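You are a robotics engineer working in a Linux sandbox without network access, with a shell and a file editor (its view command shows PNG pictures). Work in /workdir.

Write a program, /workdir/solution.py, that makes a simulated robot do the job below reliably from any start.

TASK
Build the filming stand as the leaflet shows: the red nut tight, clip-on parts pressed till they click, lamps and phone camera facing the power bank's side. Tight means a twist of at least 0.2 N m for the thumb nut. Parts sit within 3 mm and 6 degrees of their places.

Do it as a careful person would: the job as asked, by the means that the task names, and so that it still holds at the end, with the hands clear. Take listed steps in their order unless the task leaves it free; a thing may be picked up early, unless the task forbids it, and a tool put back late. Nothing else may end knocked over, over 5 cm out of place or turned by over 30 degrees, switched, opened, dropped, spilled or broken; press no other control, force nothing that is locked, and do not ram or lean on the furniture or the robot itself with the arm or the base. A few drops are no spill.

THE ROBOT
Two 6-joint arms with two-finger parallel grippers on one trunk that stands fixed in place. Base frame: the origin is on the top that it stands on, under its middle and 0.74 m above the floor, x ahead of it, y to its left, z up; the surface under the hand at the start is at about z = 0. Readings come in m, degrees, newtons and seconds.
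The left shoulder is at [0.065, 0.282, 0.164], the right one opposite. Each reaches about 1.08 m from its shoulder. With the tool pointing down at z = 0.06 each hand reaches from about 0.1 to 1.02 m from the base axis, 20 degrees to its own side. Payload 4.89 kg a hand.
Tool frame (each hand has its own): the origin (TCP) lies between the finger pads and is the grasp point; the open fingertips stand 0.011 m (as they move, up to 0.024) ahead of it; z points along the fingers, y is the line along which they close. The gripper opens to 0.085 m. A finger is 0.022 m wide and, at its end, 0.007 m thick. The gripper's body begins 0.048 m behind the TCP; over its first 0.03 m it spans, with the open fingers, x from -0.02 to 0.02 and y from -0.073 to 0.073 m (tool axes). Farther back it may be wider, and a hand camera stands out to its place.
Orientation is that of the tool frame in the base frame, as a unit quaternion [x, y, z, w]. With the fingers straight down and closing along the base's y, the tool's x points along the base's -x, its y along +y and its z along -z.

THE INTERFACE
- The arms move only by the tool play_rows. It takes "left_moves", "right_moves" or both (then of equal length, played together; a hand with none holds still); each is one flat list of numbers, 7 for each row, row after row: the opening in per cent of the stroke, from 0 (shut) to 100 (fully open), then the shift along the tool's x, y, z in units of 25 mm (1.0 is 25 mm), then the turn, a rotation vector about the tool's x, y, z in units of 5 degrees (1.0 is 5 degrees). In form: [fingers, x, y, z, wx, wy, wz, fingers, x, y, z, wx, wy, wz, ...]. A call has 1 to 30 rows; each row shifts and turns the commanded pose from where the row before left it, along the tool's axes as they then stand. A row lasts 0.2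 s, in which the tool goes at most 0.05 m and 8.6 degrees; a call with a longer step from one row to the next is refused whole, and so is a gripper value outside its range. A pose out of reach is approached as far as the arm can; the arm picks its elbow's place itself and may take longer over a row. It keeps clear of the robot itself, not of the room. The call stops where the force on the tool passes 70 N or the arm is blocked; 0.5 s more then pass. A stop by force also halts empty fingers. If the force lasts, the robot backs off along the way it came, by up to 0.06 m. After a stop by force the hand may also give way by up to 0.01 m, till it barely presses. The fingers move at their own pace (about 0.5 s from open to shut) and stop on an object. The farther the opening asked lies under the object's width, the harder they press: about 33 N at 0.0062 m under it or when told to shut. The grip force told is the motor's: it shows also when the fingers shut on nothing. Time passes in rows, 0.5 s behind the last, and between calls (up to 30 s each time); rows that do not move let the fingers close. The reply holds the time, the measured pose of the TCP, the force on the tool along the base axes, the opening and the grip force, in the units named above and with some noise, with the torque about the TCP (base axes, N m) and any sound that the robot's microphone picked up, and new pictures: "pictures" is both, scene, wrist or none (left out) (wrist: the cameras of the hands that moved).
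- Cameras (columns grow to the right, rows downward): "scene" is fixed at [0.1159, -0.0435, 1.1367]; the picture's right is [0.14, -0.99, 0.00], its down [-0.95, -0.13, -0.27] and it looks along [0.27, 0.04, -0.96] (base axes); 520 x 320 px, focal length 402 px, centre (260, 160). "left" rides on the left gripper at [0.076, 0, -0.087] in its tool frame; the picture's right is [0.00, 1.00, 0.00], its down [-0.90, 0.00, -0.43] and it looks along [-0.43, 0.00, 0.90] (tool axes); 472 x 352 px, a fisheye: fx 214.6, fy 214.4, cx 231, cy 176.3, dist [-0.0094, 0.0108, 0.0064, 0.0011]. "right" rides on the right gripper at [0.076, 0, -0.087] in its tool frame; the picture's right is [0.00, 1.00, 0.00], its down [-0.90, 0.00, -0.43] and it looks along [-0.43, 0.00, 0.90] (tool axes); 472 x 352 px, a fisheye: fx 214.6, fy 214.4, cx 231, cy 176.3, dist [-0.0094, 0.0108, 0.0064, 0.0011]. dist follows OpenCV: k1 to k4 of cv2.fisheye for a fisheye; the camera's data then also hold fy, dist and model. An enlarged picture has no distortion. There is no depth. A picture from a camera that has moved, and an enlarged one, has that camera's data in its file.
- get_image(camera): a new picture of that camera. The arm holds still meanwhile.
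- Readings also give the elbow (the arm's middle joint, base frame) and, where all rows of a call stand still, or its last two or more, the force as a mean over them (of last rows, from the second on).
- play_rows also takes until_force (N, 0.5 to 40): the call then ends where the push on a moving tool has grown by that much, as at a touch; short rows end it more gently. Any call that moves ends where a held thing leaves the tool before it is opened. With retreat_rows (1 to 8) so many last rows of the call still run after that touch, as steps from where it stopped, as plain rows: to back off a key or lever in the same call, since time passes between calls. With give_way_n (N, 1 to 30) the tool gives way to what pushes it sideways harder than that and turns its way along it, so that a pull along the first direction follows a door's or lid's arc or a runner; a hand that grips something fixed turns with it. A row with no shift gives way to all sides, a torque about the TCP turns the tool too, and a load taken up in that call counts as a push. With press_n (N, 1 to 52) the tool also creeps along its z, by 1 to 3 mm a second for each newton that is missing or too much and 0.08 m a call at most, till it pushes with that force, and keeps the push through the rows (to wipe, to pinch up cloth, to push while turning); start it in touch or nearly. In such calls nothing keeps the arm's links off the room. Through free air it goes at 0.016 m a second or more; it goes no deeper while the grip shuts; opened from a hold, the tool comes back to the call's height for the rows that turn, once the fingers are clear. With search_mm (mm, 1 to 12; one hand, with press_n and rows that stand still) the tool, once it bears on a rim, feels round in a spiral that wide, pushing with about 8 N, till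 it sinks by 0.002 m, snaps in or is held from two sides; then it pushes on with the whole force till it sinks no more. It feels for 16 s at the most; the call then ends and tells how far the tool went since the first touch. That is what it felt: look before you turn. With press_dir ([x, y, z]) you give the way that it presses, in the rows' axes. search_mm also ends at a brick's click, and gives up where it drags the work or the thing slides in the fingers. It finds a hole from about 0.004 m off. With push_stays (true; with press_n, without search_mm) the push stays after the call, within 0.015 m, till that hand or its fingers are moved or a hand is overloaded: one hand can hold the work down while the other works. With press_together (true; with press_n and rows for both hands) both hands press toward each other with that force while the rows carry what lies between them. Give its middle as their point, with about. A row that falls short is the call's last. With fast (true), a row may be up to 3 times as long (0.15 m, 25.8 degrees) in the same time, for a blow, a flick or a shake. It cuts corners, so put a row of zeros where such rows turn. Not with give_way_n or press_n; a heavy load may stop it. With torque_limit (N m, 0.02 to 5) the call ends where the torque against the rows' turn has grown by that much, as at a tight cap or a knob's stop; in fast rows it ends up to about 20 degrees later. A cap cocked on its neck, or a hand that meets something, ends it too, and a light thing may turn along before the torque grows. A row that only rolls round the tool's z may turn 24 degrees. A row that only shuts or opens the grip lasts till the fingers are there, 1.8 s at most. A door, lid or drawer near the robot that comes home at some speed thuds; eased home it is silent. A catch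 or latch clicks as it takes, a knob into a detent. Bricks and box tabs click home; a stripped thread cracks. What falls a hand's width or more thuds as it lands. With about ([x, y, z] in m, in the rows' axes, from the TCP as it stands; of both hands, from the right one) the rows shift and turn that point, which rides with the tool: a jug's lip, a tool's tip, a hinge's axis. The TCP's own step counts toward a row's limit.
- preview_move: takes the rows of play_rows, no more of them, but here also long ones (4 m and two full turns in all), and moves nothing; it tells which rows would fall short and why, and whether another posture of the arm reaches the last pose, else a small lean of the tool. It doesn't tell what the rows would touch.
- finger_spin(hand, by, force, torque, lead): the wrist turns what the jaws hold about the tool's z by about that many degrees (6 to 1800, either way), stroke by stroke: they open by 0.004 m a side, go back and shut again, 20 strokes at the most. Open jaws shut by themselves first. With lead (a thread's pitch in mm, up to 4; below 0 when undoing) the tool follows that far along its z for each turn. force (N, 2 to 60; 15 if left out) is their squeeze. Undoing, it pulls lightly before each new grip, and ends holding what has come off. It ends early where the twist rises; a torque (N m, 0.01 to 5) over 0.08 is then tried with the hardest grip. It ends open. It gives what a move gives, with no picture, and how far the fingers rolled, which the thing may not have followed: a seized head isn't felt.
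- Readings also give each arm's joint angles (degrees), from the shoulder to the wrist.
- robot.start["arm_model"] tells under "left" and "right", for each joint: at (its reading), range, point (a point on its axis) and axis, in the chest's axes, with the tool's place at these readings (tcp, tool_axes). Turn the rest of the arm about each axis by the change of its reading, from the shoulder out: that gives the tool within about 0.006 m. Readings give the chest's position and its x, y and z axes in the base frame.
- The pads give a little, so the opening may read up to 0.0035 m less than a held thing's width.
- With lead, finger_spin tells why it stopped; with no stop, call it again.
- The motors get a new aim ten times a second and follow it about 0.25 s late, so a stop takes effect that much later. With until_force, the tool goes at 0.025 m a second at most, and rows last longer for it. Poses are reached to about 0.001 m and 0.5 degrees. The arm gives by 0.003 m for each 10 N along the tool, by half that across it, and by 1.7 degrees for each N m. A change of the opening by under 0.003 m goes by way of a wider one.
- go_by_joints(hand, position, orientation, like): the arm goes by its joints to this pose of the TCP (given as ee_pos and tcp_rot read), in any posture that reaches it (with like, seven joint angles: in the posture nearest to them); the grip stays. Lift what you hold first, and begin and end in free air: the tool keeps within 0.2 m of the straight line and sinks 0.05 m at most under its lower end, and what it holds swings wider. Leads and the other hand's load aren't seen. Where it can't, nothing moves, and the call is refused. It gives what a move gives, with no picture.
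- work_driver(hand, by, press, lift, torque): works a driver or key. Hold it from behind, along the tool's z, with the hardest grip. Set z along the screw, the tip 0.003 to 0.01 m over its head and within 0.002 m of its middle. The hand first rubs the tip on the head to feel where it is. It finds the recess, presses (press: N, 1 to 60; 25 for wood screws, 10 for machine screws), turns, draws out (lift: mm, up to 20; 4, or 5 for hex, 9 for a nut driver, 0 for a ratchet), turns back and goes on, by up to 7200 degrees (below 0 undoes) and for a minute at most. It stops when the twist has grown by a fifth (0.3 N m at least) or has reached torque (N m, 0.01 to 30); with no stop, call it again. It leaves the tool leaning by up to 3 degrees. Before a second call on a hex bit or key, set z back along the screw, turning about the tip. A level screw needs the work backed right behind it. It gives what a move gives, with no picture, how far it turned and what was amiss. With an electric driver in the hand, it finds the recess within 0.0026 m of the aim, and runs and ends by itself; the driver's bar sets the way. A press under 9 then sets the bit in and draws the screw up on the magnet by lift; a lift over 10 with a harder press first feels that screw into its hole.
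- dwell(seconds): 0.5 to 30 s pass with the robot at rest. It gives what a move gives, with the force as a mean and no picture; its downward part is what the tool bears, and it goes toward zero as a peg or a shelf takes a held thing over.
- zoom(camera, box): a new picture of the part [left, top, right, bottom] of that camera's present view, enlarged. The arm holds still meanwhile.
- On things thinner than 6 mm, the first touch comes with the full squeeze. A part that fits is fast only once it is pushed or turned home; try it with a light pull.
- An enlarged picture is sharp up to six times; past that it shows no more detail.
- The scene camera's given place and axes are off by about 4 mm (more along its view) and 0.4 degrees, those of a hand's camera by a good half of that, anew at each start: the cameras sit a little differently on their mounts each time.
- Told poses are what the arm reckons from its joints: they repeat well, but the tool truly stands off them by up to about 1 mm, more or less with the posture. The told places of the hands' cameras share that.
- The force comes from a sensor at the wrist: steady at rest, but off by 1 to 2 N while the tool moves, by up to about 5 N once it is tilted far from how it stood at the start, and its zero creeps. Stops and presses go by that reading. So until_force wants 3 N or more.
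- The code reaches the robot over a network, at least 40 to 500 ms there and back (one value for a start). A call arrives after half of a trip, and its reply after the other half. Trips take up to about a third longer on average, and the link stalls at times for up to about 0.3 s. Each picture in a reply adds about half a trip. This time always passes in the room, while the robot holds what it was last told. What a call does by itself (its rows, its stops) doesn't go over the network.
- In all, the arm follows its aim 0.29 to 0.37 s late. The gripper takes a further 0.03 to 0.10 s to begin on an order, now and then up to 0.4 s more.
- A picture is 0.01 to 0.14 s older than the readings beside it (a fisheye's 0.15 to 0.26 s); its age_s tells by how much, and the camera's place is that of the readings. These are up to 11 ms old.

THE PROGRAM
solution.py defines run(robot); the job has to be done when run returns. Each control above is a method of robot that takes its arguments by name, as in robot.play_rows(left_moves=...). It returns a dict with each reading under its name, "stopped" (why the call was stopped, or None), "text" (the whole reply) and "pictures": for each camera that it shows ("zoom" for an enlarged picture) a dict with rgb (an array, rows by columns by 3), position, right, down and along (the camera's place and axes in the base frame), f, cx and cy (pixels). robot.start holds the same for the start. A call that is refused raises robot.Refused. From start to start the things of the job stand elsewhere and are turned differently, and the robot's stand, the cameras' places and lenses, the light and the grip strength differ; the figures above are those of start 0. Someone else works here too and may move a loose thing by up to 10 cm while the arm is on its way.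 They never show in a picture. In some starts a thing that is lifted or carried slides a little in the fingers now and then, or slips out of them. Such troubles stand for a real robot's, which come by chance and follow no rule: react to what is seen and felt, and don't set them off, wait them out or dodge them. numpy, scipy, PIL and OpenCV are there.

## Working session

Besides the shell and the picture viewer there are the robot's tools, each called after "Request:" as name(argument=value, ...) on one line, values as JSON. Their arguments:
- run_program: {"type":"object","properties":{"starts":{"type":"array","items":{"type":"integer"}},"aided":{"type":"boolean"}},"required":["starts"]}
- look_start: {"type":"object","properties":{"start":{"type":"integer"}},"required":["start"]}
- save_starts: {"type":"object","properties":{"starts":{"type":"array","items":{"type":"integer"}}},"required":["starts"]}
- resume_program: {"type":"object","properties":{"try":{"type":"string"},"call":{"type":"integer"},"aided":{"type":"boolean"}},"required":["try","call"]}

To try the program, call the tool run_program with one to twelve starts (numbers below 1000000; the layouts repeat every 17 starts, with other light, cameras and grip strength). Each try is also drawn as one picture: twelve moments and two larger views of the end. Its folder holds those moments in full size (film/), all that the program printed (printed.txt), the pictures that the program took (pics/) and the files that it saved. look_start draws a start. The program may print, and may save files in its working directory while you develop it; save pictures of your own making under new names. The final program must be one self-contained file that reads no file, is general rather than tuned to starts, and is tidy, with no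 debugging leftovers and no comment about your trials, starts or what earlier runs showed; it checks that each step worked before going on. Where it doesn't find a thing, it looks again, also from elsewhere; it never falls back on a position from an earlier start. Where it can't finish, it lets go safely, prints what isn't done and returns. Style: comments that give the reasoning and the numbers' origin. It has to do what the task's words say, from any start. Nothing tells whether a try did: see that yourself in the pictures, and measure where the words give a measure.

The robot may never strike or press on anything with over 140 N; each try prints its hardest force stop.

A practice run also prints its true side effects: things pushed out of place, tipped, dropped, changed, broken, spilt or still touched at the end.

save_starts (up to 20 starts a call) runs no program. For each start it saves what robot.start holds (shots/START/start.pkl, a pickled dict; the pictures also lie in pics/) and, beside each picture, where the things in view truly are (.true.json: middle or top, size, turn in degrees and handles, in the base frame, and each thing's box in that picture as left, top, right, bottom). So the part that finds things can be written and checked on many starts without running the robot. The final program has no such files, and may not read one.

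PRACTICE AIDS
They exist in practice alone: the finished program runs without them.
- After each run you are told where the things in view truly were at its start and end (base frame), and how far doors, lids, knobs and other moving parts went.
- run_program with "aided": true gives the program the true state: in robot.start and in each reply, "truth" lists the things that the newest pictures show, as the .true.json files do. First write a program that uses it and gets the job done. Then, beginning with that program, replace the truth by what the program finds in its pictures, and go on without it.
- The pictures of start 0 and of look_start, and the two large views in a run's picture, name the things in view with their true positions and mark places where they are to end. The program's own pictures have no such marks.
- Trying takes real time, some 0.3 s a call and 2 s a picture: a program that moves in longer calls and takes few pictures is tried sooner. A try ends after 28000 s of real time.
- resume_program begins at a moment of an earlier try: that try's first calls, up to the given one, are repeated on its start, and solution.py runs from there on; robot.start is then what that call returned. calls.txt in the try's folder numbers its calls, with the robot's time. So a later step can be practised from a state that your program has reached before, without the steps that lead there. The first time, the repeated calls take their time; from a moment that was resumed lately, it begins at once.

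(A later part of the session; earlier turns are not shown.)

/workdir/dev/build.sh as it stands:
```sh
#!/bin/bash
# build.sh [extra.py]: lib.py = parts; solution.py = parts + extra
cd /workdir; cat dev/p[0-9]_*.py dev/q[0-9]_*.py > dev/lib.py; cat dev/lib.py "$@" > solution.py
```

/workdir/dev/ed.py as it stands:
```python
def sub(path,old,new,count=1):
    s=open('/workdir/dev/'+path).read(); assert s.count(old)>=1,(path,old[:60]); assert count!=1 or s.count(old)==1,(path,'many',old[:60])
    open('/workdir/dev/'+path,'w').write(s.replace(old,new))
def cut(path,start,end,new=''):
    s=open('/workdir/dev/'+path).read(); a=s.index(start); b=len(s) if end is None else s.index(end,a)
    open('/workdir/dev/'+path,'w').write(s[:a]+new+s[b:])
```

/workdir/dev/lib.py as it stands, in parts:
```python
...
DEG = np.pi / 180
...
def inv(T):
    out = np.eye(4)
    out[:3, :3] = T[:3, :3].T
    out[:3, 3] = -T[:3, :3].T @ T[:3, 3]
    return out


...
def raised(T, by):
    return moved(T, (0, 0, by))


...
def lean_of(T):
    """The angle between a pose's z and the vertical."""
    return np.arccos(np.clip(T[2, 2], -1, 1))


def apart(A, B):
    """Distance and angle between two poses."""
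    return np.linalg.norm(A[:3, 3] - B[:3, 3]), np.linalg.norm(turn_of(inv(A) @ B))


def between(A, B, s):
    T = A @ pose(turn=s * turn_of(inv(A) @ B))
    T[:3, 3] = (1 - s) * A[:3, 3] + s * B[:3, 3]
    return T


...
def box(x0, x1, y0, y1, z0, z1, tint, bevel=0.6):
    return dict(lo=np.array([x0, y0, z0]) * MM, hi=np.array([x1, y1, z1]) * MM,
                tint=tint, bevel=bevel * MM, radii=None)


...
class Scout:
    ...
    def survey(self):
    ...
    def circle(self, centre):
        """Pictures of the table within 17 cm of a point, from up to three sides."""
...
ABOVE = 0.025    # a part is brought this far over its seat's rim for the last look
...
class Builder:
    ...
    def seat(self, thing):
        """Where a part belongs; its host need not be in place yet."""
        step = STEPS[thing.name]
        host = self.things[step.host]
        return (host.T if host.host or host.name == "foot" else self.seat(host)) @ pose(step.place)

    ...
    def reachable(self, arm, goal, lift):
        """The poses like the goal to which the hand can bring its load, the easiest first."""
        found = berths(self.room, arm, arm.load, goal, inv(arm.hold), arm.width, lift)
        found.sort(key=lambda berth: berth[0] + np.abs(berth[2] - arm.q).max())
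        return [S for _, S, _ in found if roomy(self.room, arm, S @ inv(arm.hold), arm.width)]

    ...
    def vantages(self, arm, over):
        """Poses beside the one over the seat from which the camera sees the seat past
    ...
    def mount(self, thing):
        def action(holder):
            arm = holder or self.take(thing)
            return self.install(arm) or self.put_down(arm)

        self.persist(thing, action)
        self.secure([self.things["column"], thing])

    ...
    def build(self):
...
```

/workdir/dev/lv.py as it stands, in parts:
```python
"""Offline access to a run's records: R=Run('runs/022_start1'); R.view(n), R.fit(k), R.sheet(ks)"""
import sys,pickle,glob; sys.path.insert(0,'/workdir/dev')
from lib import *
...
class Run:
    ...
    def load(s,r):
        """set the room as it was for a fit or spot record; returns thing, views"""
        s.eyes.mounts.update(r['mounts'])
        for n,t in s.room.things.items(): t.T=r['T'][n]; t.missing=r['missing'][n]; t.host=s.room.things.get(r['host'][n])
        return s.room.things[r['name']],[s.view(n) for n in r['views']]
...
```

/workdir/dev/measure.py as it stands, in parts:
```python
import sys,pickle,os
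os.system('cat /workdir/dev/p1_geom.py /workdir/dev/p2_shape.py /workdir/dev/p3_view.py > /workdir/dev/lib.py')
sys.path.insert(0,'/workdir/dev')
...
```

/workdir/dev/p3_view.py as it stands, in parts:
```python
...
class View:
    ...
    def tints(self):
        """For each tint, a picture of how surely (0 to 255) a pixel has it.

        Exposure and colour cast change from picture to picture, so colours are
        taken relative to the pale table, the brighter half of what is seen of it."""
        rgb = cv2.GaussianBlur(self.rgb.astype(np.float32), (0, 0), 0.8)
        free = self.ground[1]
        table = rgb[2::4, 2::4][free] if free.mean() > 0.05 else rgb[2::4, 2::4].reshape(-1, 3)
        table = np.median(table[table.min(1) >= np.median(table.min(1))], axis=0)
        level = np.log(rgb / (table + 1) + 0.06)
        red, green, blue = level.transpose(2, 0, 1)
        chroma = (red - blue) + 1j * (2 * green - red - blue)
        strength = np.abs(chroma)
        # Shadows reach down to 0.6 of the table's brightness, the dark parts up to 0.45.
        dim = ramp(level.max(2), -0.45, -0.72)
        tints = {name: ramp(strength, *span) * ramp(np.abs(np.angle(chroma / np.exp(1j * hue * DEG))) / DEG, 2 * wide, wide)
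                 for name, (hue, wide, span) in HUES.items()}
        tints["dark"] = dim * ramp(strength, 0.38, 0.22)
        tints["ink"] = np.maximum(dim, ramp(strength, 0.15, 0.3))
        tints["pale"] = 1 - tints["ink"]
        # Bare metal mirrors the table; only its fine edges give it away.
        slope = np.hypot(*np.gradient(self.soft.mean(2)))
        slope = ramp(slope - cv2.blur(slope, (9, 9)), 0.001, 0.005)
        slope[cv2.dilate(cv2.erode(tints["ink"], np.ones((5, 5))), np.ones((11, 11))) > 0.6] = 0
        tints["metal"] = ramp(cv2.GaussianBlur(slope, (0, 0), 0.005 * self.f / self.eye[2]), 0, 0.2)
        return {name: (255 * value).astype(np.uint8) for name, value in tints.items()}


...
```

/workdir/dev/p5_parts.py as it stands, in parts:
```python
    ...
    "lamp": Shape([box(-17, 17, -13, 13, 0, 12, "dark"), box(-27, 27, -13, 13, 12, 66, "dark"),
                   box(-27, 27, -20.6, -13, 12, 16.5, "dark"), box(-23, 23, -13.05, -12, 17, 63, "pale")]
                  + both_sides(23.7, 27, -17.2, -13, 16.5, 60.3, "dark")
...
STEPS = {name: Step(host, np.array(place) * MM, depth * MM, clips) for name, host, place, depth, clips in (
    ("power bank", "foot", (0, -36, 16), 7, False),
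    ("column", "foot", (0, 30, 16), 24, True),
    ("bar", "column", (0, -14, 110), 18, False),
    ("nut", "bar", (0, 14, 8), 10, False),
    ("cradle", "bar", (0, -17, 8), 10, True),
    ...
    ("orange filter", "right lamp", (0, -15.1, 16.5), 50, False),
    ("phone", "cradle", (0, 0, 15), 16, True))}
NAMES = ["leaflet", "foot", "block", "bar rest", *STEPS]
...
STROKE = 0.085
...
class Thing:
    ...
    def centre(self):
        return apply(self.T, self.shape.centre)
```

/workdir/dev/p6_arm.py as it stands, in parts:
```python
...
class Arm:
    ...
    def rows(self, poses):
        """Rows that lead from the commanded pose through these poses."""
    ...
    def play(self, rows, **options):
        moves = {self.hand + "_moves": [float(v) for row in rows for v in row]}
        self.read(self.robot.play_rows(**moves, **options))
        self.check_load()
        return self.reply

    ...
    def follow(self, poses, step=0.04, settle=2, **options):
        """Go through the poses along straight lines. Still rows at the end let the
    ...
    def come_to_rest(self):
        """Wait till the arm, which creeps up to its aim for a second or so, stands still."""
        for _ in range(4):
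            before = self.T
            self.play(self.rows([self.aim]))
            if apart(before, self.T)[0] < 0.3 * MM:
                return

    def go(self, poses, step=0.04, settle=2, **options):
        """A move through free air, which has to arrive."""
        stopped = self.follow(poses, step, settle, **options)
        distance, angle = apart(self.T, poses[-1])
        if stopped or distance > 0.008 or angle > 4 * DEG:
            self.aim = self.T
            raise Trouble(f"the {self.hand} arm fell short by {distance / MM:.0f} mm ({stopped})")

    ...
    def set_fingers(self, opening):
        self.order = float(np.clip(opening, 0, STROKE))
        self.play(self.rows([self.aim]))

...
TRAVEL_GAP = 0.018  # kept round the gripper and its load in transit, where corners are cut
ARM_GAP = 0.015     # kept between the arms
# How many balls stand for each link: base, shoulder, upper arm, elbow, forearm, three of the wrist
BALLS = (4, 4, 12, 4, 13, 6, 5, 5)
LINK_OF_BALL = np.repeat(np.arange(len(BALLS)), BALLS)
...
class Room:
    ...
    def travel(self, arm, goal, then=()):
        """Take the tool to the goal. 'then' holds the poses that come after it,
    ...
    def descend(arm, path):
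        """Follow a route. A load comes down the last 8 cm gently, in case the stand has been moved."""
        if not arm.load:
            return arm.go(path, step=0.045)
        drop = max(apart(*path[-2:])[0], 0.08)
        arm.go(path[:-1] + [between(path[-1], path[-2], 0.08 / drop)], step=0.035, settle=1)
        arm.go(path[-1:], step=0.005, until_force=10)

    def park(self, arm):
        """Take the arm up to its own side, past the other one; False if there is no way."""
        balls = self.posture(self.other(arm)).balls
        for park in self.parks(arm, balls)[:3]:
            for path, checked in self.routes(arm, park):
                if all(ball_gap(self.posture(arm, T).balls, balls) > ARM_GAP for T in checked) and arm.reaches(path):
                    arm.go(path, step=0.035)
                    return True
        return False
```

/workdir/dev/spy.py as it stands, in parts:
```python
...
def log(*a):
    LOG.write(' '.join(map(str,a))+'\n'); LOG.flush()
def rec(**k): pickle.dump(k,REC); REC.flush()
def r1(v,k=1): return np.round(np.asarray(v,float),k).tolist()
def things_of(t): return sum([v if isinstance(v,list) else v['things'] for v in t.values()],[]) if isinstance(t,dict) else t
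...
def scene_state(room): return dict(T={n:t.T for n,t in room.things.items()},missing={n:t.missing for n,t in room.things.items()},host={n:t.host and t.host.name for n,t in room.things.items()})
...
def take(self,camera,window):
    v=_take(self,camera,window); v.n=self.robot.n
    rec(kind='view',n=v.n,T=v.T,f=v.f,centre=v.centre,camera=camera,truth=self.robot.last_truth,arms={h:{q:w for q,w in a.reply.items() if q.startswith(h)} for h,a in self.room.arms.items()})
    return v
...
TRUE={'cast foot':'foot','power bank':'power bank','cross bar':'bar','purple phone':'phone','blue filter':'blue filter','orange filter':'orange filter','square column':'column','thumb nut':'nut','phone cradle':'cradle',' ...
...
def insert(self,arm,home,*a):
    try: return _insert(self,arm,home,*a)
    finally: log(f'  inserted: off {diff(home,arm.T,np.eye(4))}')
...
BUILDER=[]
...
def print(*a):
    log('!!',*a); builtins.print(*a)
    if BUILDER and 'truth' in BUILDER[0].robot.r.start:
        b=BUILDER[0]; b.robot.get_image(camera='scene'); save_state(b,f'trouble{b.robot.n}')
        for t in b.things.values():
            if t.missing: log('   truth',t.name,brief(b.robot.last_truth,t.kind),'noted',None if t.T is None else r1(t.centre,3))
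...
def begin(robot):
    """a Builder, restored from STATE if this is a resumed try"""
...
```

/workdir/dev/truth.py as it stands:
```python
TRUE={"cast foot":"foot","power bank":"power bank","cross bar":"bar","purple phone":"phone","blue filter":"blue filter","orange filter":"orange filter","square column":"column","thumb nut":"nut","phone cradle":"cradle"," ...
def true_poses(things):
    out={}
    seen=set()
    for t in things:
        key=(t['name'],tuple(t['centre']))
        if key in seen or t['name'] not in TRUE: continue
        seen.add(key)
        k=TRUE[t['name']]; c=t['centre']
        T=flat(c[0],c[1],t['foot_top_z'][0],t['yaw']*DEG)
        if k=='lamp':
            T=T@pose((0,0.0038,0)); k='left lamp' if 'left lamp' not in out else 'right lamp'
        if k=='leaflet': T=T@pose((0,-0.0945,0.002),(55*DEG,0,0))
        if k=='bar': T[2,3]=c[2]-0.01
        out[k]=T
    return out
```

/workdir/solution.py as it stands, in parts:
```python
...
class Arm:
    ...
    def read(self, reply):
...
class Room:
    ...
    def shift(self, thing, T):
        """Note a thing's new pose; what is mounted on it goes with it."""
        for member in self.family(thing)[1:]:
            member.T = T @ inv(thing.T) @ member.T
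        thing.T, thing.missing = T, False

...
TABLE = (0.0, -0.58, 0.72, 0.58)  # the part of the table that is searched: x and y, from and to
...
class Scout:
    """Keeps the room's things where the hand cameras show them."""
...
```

View /tmp/g.png

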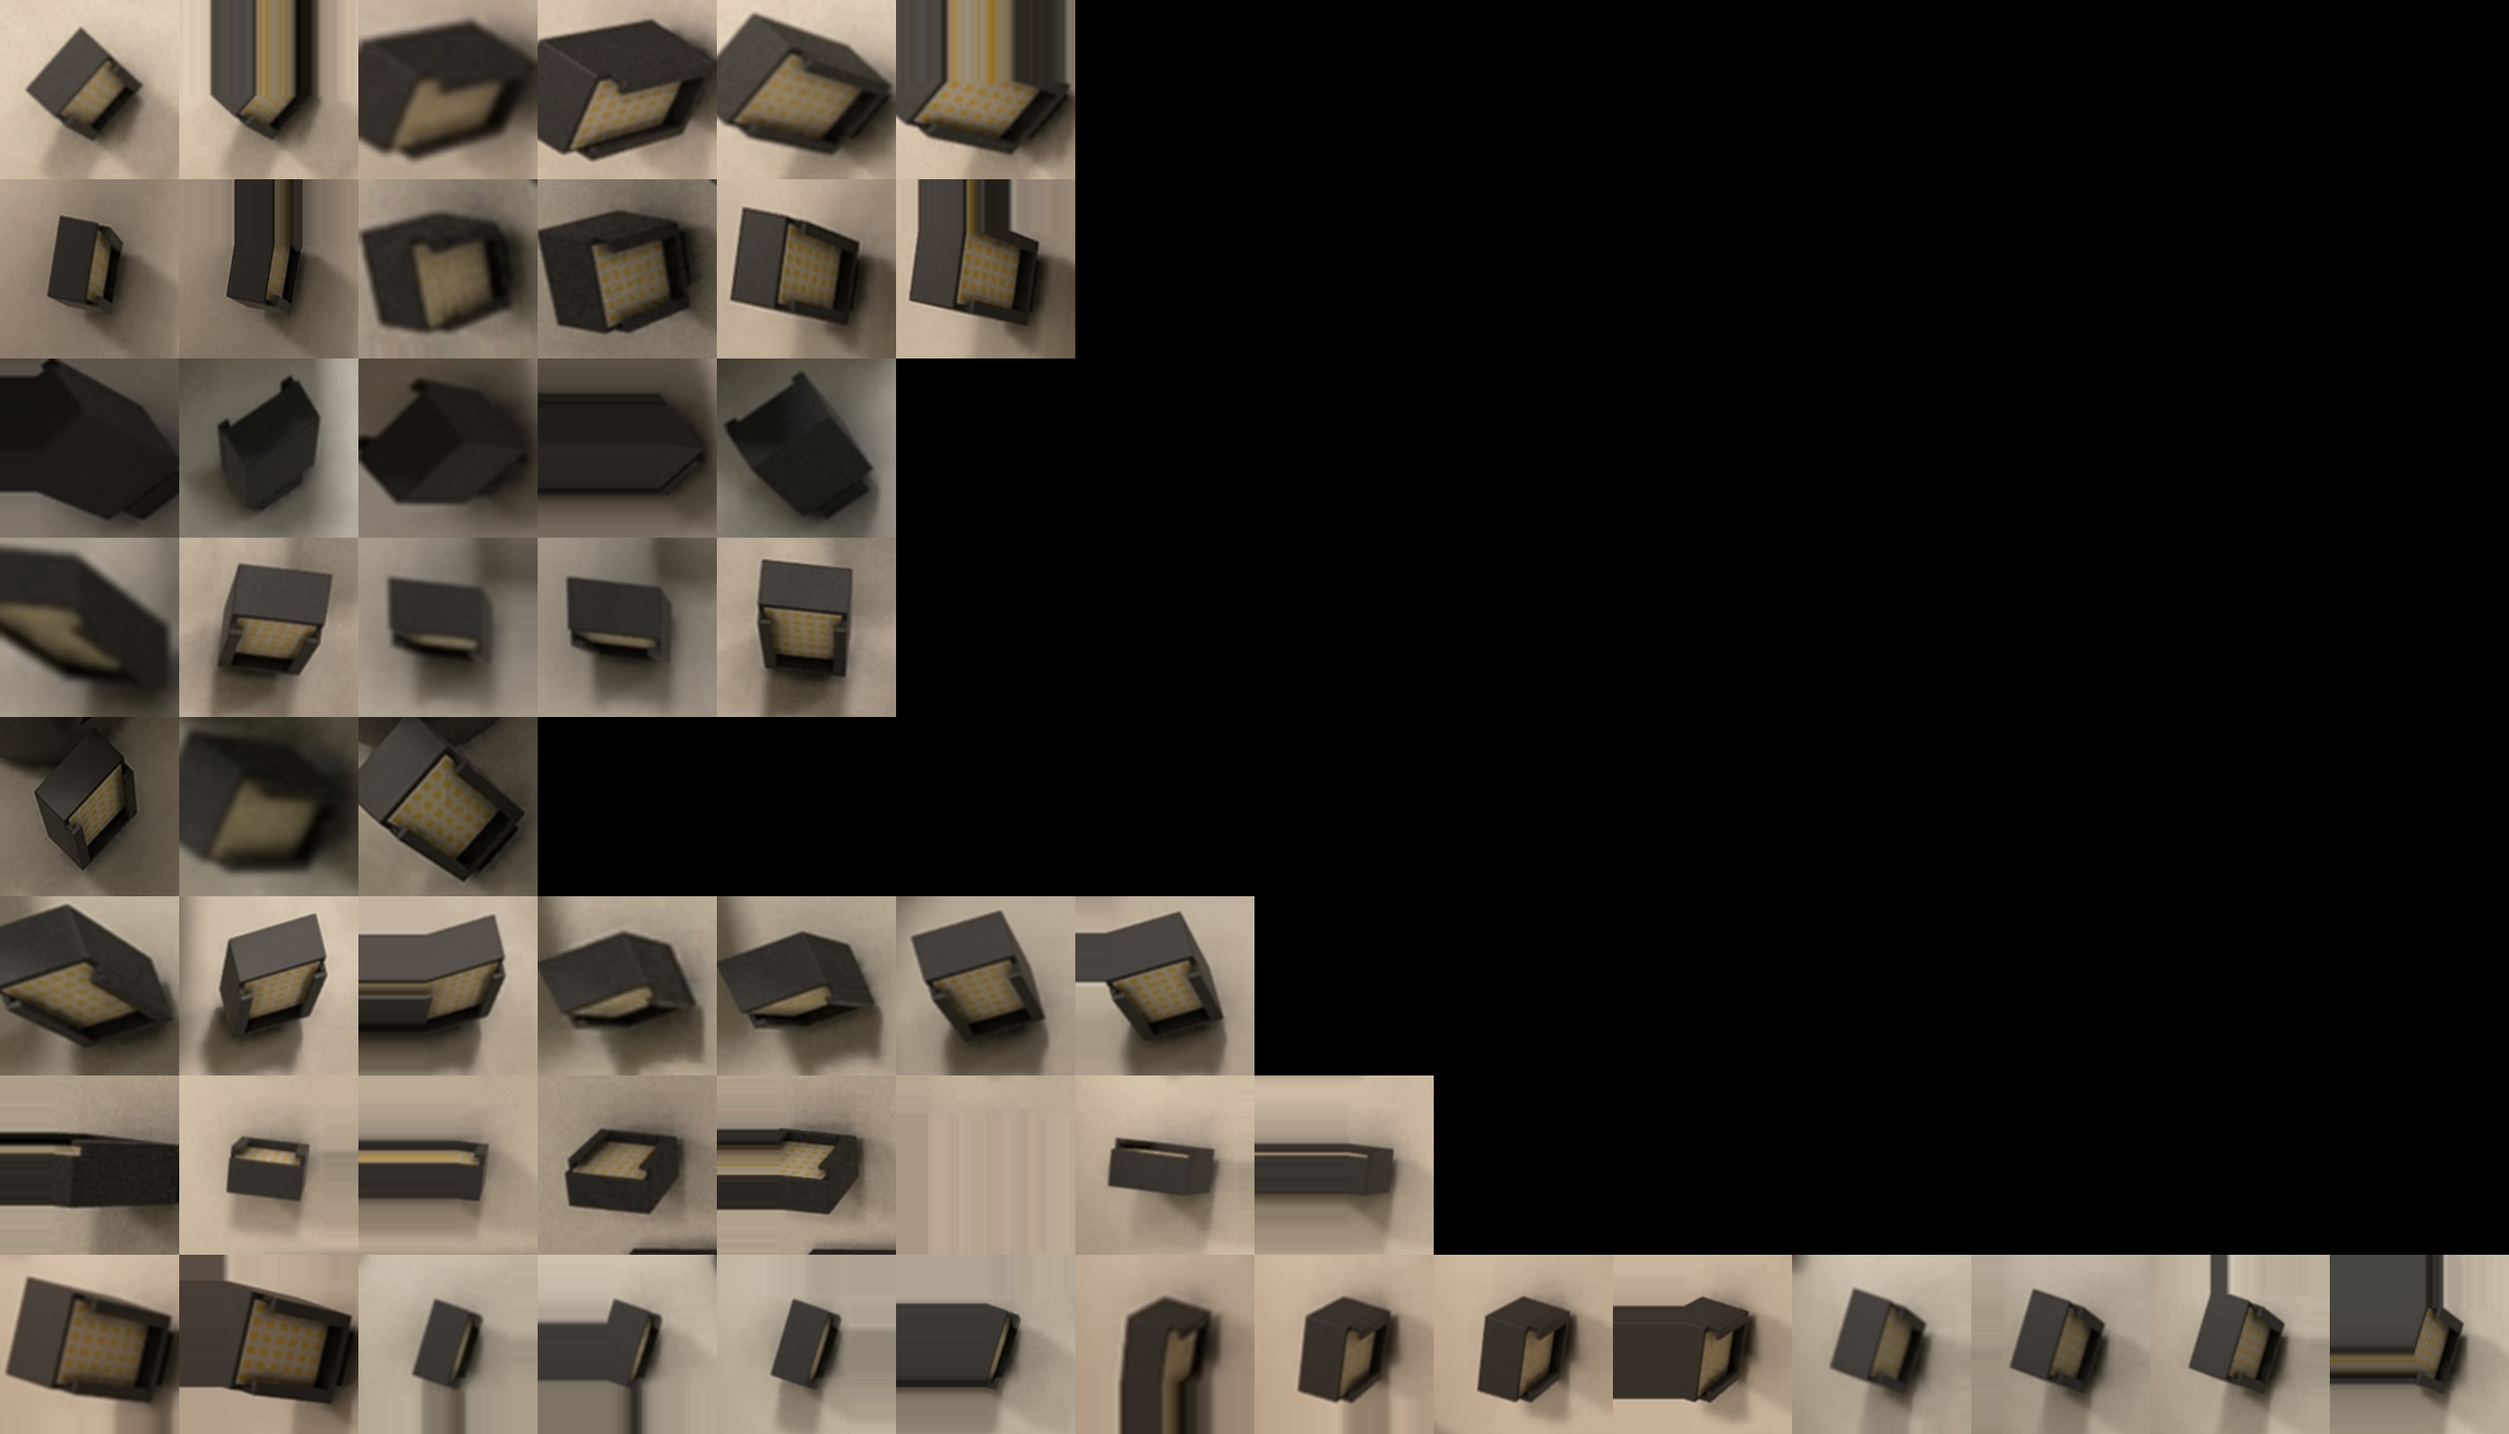

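```bash
cd /workdir; cat > /tmp/e.py <<'E'
import sys; sys.path.insert(0,'/workdir/dev')
from ed import sub,cut
sub('dev/p5_parts.py','("phone", "cradle", (0, 0, 15), 16, True)','("phone", "cradle", (0, 0, 15), 16, False)')
sub('dev/p5_parts.py','box(-23, 23, -13.05, -12, 17, 63, "pale")','box(-23, 23, -13.05, -12, 17, 63, "bright")')
sub('dev/p3_view.py','''        tints["pale"] = 1 - tints["ink"]
''','''        tints["pale"], tints["bright"] = 1 - tints["ink"], 1 - tints["dark"]
''')
sub('dev/p6_arm.py','''step=0.035, settle=1)
        arm.go(path[-1:], step=0.005, until_force=10)''','''step=CARRY, settle=1)
        arm.go(path[-1:], step=0.005, until_force=10)''')
sub('dev/p6_arm.py','''                    arm.go(path, step=0.035)
''','''                    arm.go(path, step=CARRY if arm.load else 0.045)
''')
sub('dev/p6_arm.py','''ARM_GAP = 0.015     # kept between the arms
''','''ARM_GAP = 0.015     # kept between the arms
CARRY = 0.016       # a row's step with a load: at 0.08 m a second, nothing is flung if it slips
''')
E
python3 /tmp/e.py
cat > dev/z_run.py <<'E'
def run(robot):
    builder = Builder(robot)
    try:
        builder.build()
        print("The stand is built.")
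    except (Trouble, robot.Refused) as trouble:
        print(f"Stopped: {trouble}.")
    for arm in builder.room.arms.values():
        builder.room.park(arm)
E
cat > dev/x_drop.py <<'E'
SUBST=True
def run(robot):
    b=begin(robot); room=b.room
    seed=int(abs(robot.start['left_ee_pos'][0]*1e4)+robot.start['pictures']['scene']['rgb'][::7,::7].sum()); rng=np.random.default_rng(seed)
    first=int(rng.choice([0,0,1,2,3,4,4,5,6,7,8,9])); log('first drop',first)
    try:
        b.scout.survey()
        for k,name in enumerate(STEPS):
            th=b.things[name]
            if k<first: b.mount(th); continue
            try:
                arm=b.take(th)
                S=(b.reachable(arm,b.seat(th),STEPS[name].depth+ABOVE) or [b.seat(th)])[0]
                over=raised(S@inv(arm.hold),STEPS[name].depth+ABOVE); goal=next(b.vantages(arm,over),over)
                u=rng.uniform(0.05,1.1)
                def descend(arm2,path):
                    if not arm2.load: return arm2.go(path,step=0.045)
                    fine=[]; at=arm.aim
                    for T in path:
                        d,a=apart(at,T); c=max(1,int(np.ceil(max(d/CARRY,a/(8*DEG))))); fine+=[between(at,T,j/c) for j in range(1,c+1)]; at=T
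                    fine+=[at]*int(0.1*len(fine)+6); n=min(int(u/1.1*len(fine)),len(fine)-6)
                    if n>10: arm.follow(fine[:n-10],settle=0,step=1)
                    part=fine[max(0,n-10):n+4]; rows=arm.rows(part)
                    for r in rows[-4:]: r[0]=100*min(STROKE,arm.width+0.012)/STROKE
                    arm.order=min(STROKE,arm.width+0.012); th.T=fine[n]@arm.hold; arm.load=None; arm.play(rows); arm.aim=part[-1]; arm.come_to_rest(); arm.aim=arm.T
                room.descend=descend
                room.travel(arm,goal); del room.descend
            except Trouble as e:
                room.__dict__.pop('descend',None); log('trouble',name,e)
                if any(a.load for a in room.arms.values()):
                    for a in room.arms.values():
                        if a.load: a.load=None; a.set_fingers(0.085)
                elif not th.missing: continue
            th.missing=True; arm.set_fingers(0.085)
            views=b.scout.circle(th.centre[:2])
            truth=list(b.robot.last_truth); b.robot.get_image(camera='scene'); truth+=b.robot.last_truth
            ts=[t for t in truth if TRUE.get(t['name'])==th.kind]
            rec(kind='drop',name=name,views=[v.n for v in views],noted=th.T,truth=truth,mounts=dict(b.scout.eyes.mounts),**scene_state(room))
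            t=min(ts,key=lambda t:np.linalg.norm(np.array(t['centre'][:2])-th.centre[:2])) if ts else None
            log(f'DROP {name} u{u:.2f} from',r1(th.centre,3),f'lean {lean_of(th.T)/DEG:.0f}','to',t and (t['centre'],t['yaw'],t.get('tilt'),t['foot_top_z']),len(views))
    except Trouble as e: print('GAVE UP',e)
    except Exception: log(traceback.format_exc())
E
python3 - <<'E'
import sys; sys.path.insert(0,'/workdir/dev')
from ed import sub
sub('/workdir/dev/spy.py',"    if BUILDER and 'truth' in BUILDER[0].robot.r.start:","    if BUILDER and 'truth' in BUILDER[0].robot.r.start and 'DROPPING' not in globals():")
E
dev/build.sh dev/truth.py dev/spy.py dev/x_drop.py; python3 -c "import solution"; cat dev/lv.py | head -c 3500; python3 - <<'E'
import json,glob
f=sorted(glob.glob('/workdir/shots/*/pics/*scene*.true.json'))[0]
d=json.load(open(f)); d=d if isinstance(d,list) else d['things']; print(d[1])
E
```

```text
"""Offline access to a run's records: R=Run('runs/022_start1'); R.view(n), R.fit(k), R.sheet(ks)"""
import sys,pickle,glob; sys.path.insert(0,'/workdir/dev')
from lib import *
import lib as L, fake, grid
from PIL import Image, ImageDraw
def diff(A,B,axes=None):
    R=(A if axes is None else axes)[:3,:3]
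    return f"{np.round(R.T@(B[:3,3]-A[:3,3])/MM,1)} {np.round(R.T@A[:3,:3]@turn_of(inv(A)@B)/DEG,1)}"
def overlay(view,items,others=()):
    im=(255*(view.rgb/255.)**0.6).astype('uint8')
    for shape,T in items:
        t=Trace(view,shape,T,others,0.001)
        for p,o in zip(t.pixels,t.outline):
            x,y=np.rint(p).astype(int); im[y:y+2,x:x+2]=(255,0,0) if o else (0,200,255)
    return im
def sheet(ims,cols=4,scale=0.7,labels=None,out='/tmp/g.png'):
    w=int(472*scale); rows=(len(ims)+cols-1)//cols; S=Image.new('RGB',(cols*w,rows*w))
    for k,im in enumerate(ims):
        im=Image.fromarray(im); r=w/max(im.size); im=im.resize((int(im.size[0]*r),int(im.size[1]*r)),Image.LANCZOS)
        if labels: ImageDraw.Draw(im).text((2,2),str(labels[k]),fill=(255,255,0))
        S.paste(im,(k%cols*w,k//cols*w))
    S.save(out)
class Run:
    def __init__(s,d):
        d=d if '/' in d else glob.glob(f'/workdir/runs/{d}')[0]
        s.d=d; s.recs=[]; f=open(d+'/rec.pkl','rb')
        while True:
            try: s.recs.append(pickle.load(f))
            except Exception: break
        s.of=lambda kind:[r for r in s.recs if r['kind']==kind]
        s.start=s.of('start')[-1]['start']; robot=fake.Fake(0,L); robot.start=s.start
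        s.room=Room(robot); s.scout=Scout(s.room); s.eyes=s.scout.eyes; s.views={r['n']:r for r in s.of('view')}; s.fits=s.of('fit'); s.spots=s.of('spot'); s.cache={}
        files=sorted(glob.glob(d+'/pics/*_zoom.png'),key=lambda p:int(p.split('/')[-1].split('_')[0]))
        s.files=dict(zip(sorted(s.views),files[len(files)-len(s.views):] if len(files)>len(s.views)+1 else files))
    def view(s,n):
        v=s.views[n]; T=v.get('told',v.get('T'))
        for h,a in s.room.arms.items(): a.read(v['arms'][h])
        if n not in s.cache:
            rgb=np.array(Image.open(s.files[n]).convert('RGB'))
            w=s.cache[n]=View(dict(rgb=rgb,position=T[:3,3],right=T[:3,0],down=T[:3,1],along=T[:3,2],f=v['f'],cx=v['centre'][0]+.5,cy=v['centre'][1]+.5),v['T'] if 'T' in v else T@s.eyes.mounts[v['camera']],s.eyes.screens()); w.camera=v['camera']; w.n=n; w.truth=v['truth']
        return s.cache[n]
    def load(s,r):
        """set the room as it was for a fit or spot record; returns thing, views"""
        s.eyes.mounts.update(r['mounts'])
        for n,t in s.room.things.items(): t.T=r['T'][n]; t.missing=r['missing'][n]; t.host=s.room.things.get(r['host'][n])
        return s.room.things[r['name']],[s.view(n) for n in r['views']]
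    def pictures(s,k):
        r=s.fits[k]; th,views=s.load(r)
        return [overlay(v,[(th.shape,r['after'])],s.room.around(th)) for v in views]
    def sheet(s,ks,**o):
        ims=[(k,im) for k in ks for im in s.pictures(k)]
        sheet([i for _,i in ims],labels=[k for k,_ in ims],**o)
{'name': 'power bank', 'centre': [0.317, 0.432, 0.011], 'size': [0.092, 0.044, 0.022], 'yaw': -46.0, 'tilt': 0, 'foot_top_z': [0.0, 0.022], 'box': [89, 158, 126, 189]}Traceback (most recent call last):
  File "/tmp/e.py", line 3, in <module>
    sub('dev/p5_parts.py','("phone", "cradle", (0, 0, 15), 16, True)','("phone", "cradle", (0, 0, 15), 16, False)')
    ~~~^^^^^^^^^^^^^^^^^^^^^^^^^^^^^^^^^^^^^^^^^^^^^^^^^^^^^^^^^^^^^^^^^^^^^^^^^^^^^^^^^^^^^^^^^^^^^^^^^^^^^^^^^^^^
  File "/workdir/dev/ed.py", line 2, in sub
    s=open('/workdir/dev/'+path).read(); assert s.count(old)>=1,(path,old[:60]); assert count!=1 or s.count(old)==1,(path,'many',old[:60])
      ~~~~^^^^^^^^^^^^^^^^^^^^^^
FileNotFoundError: [Errno 2] No such file or directory: '/workdir/dev/dev/p5_parts.py'
Traceback (most recent call last):
  File "<stdin>", line 3, in <module>
  File "/workdir/dev/ed.py", line 2, in sub
    s=open('/workdir/dev/'+path).read(); assert s.count(old)>=1,(path,old[:60]); assert count!=1 or s.count(old)==1,(path,'many',old[:60])
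      ~~~~^^^^^^^^^^^^^^^^^^^^^^
FileNotFoundError: [Errno 2] No such file or directory: '/workdir/dev//workdir/dev/spy.py'
```

```bash
cd /workdir; sed -i "s#'dev/p#'p#" /tmp/e.py; python3 /tmp/e.py && python3 - <<'E'
s=open('/workdir/dev/x_drop.py').read()
s=s.replace("SUBST=True\n","""SUBST=True
_spot2=Scout.spot
def spot2(self,thing,views,area=TABLE):
    if area is not TABLE: return _spot2(self,thing,views,area)
    tr=true_poses(things_of(self.room.robot.r.start['truth']))
    if thing.name in tr and thing.name!='bar': self.room.shift(thing,tr[thing.name]); return True
    return _spot2(self,thing,views,area)
Scout.spot=spot2
""")
open('/workdir/dev/x_drop.py','w').write(s)
E
dev/build.sh dev/truth.py dev/spy.py dev/x_drop.py; python3 -c "import solution" && grep -c CARRY solution.py
```

```text
4
```

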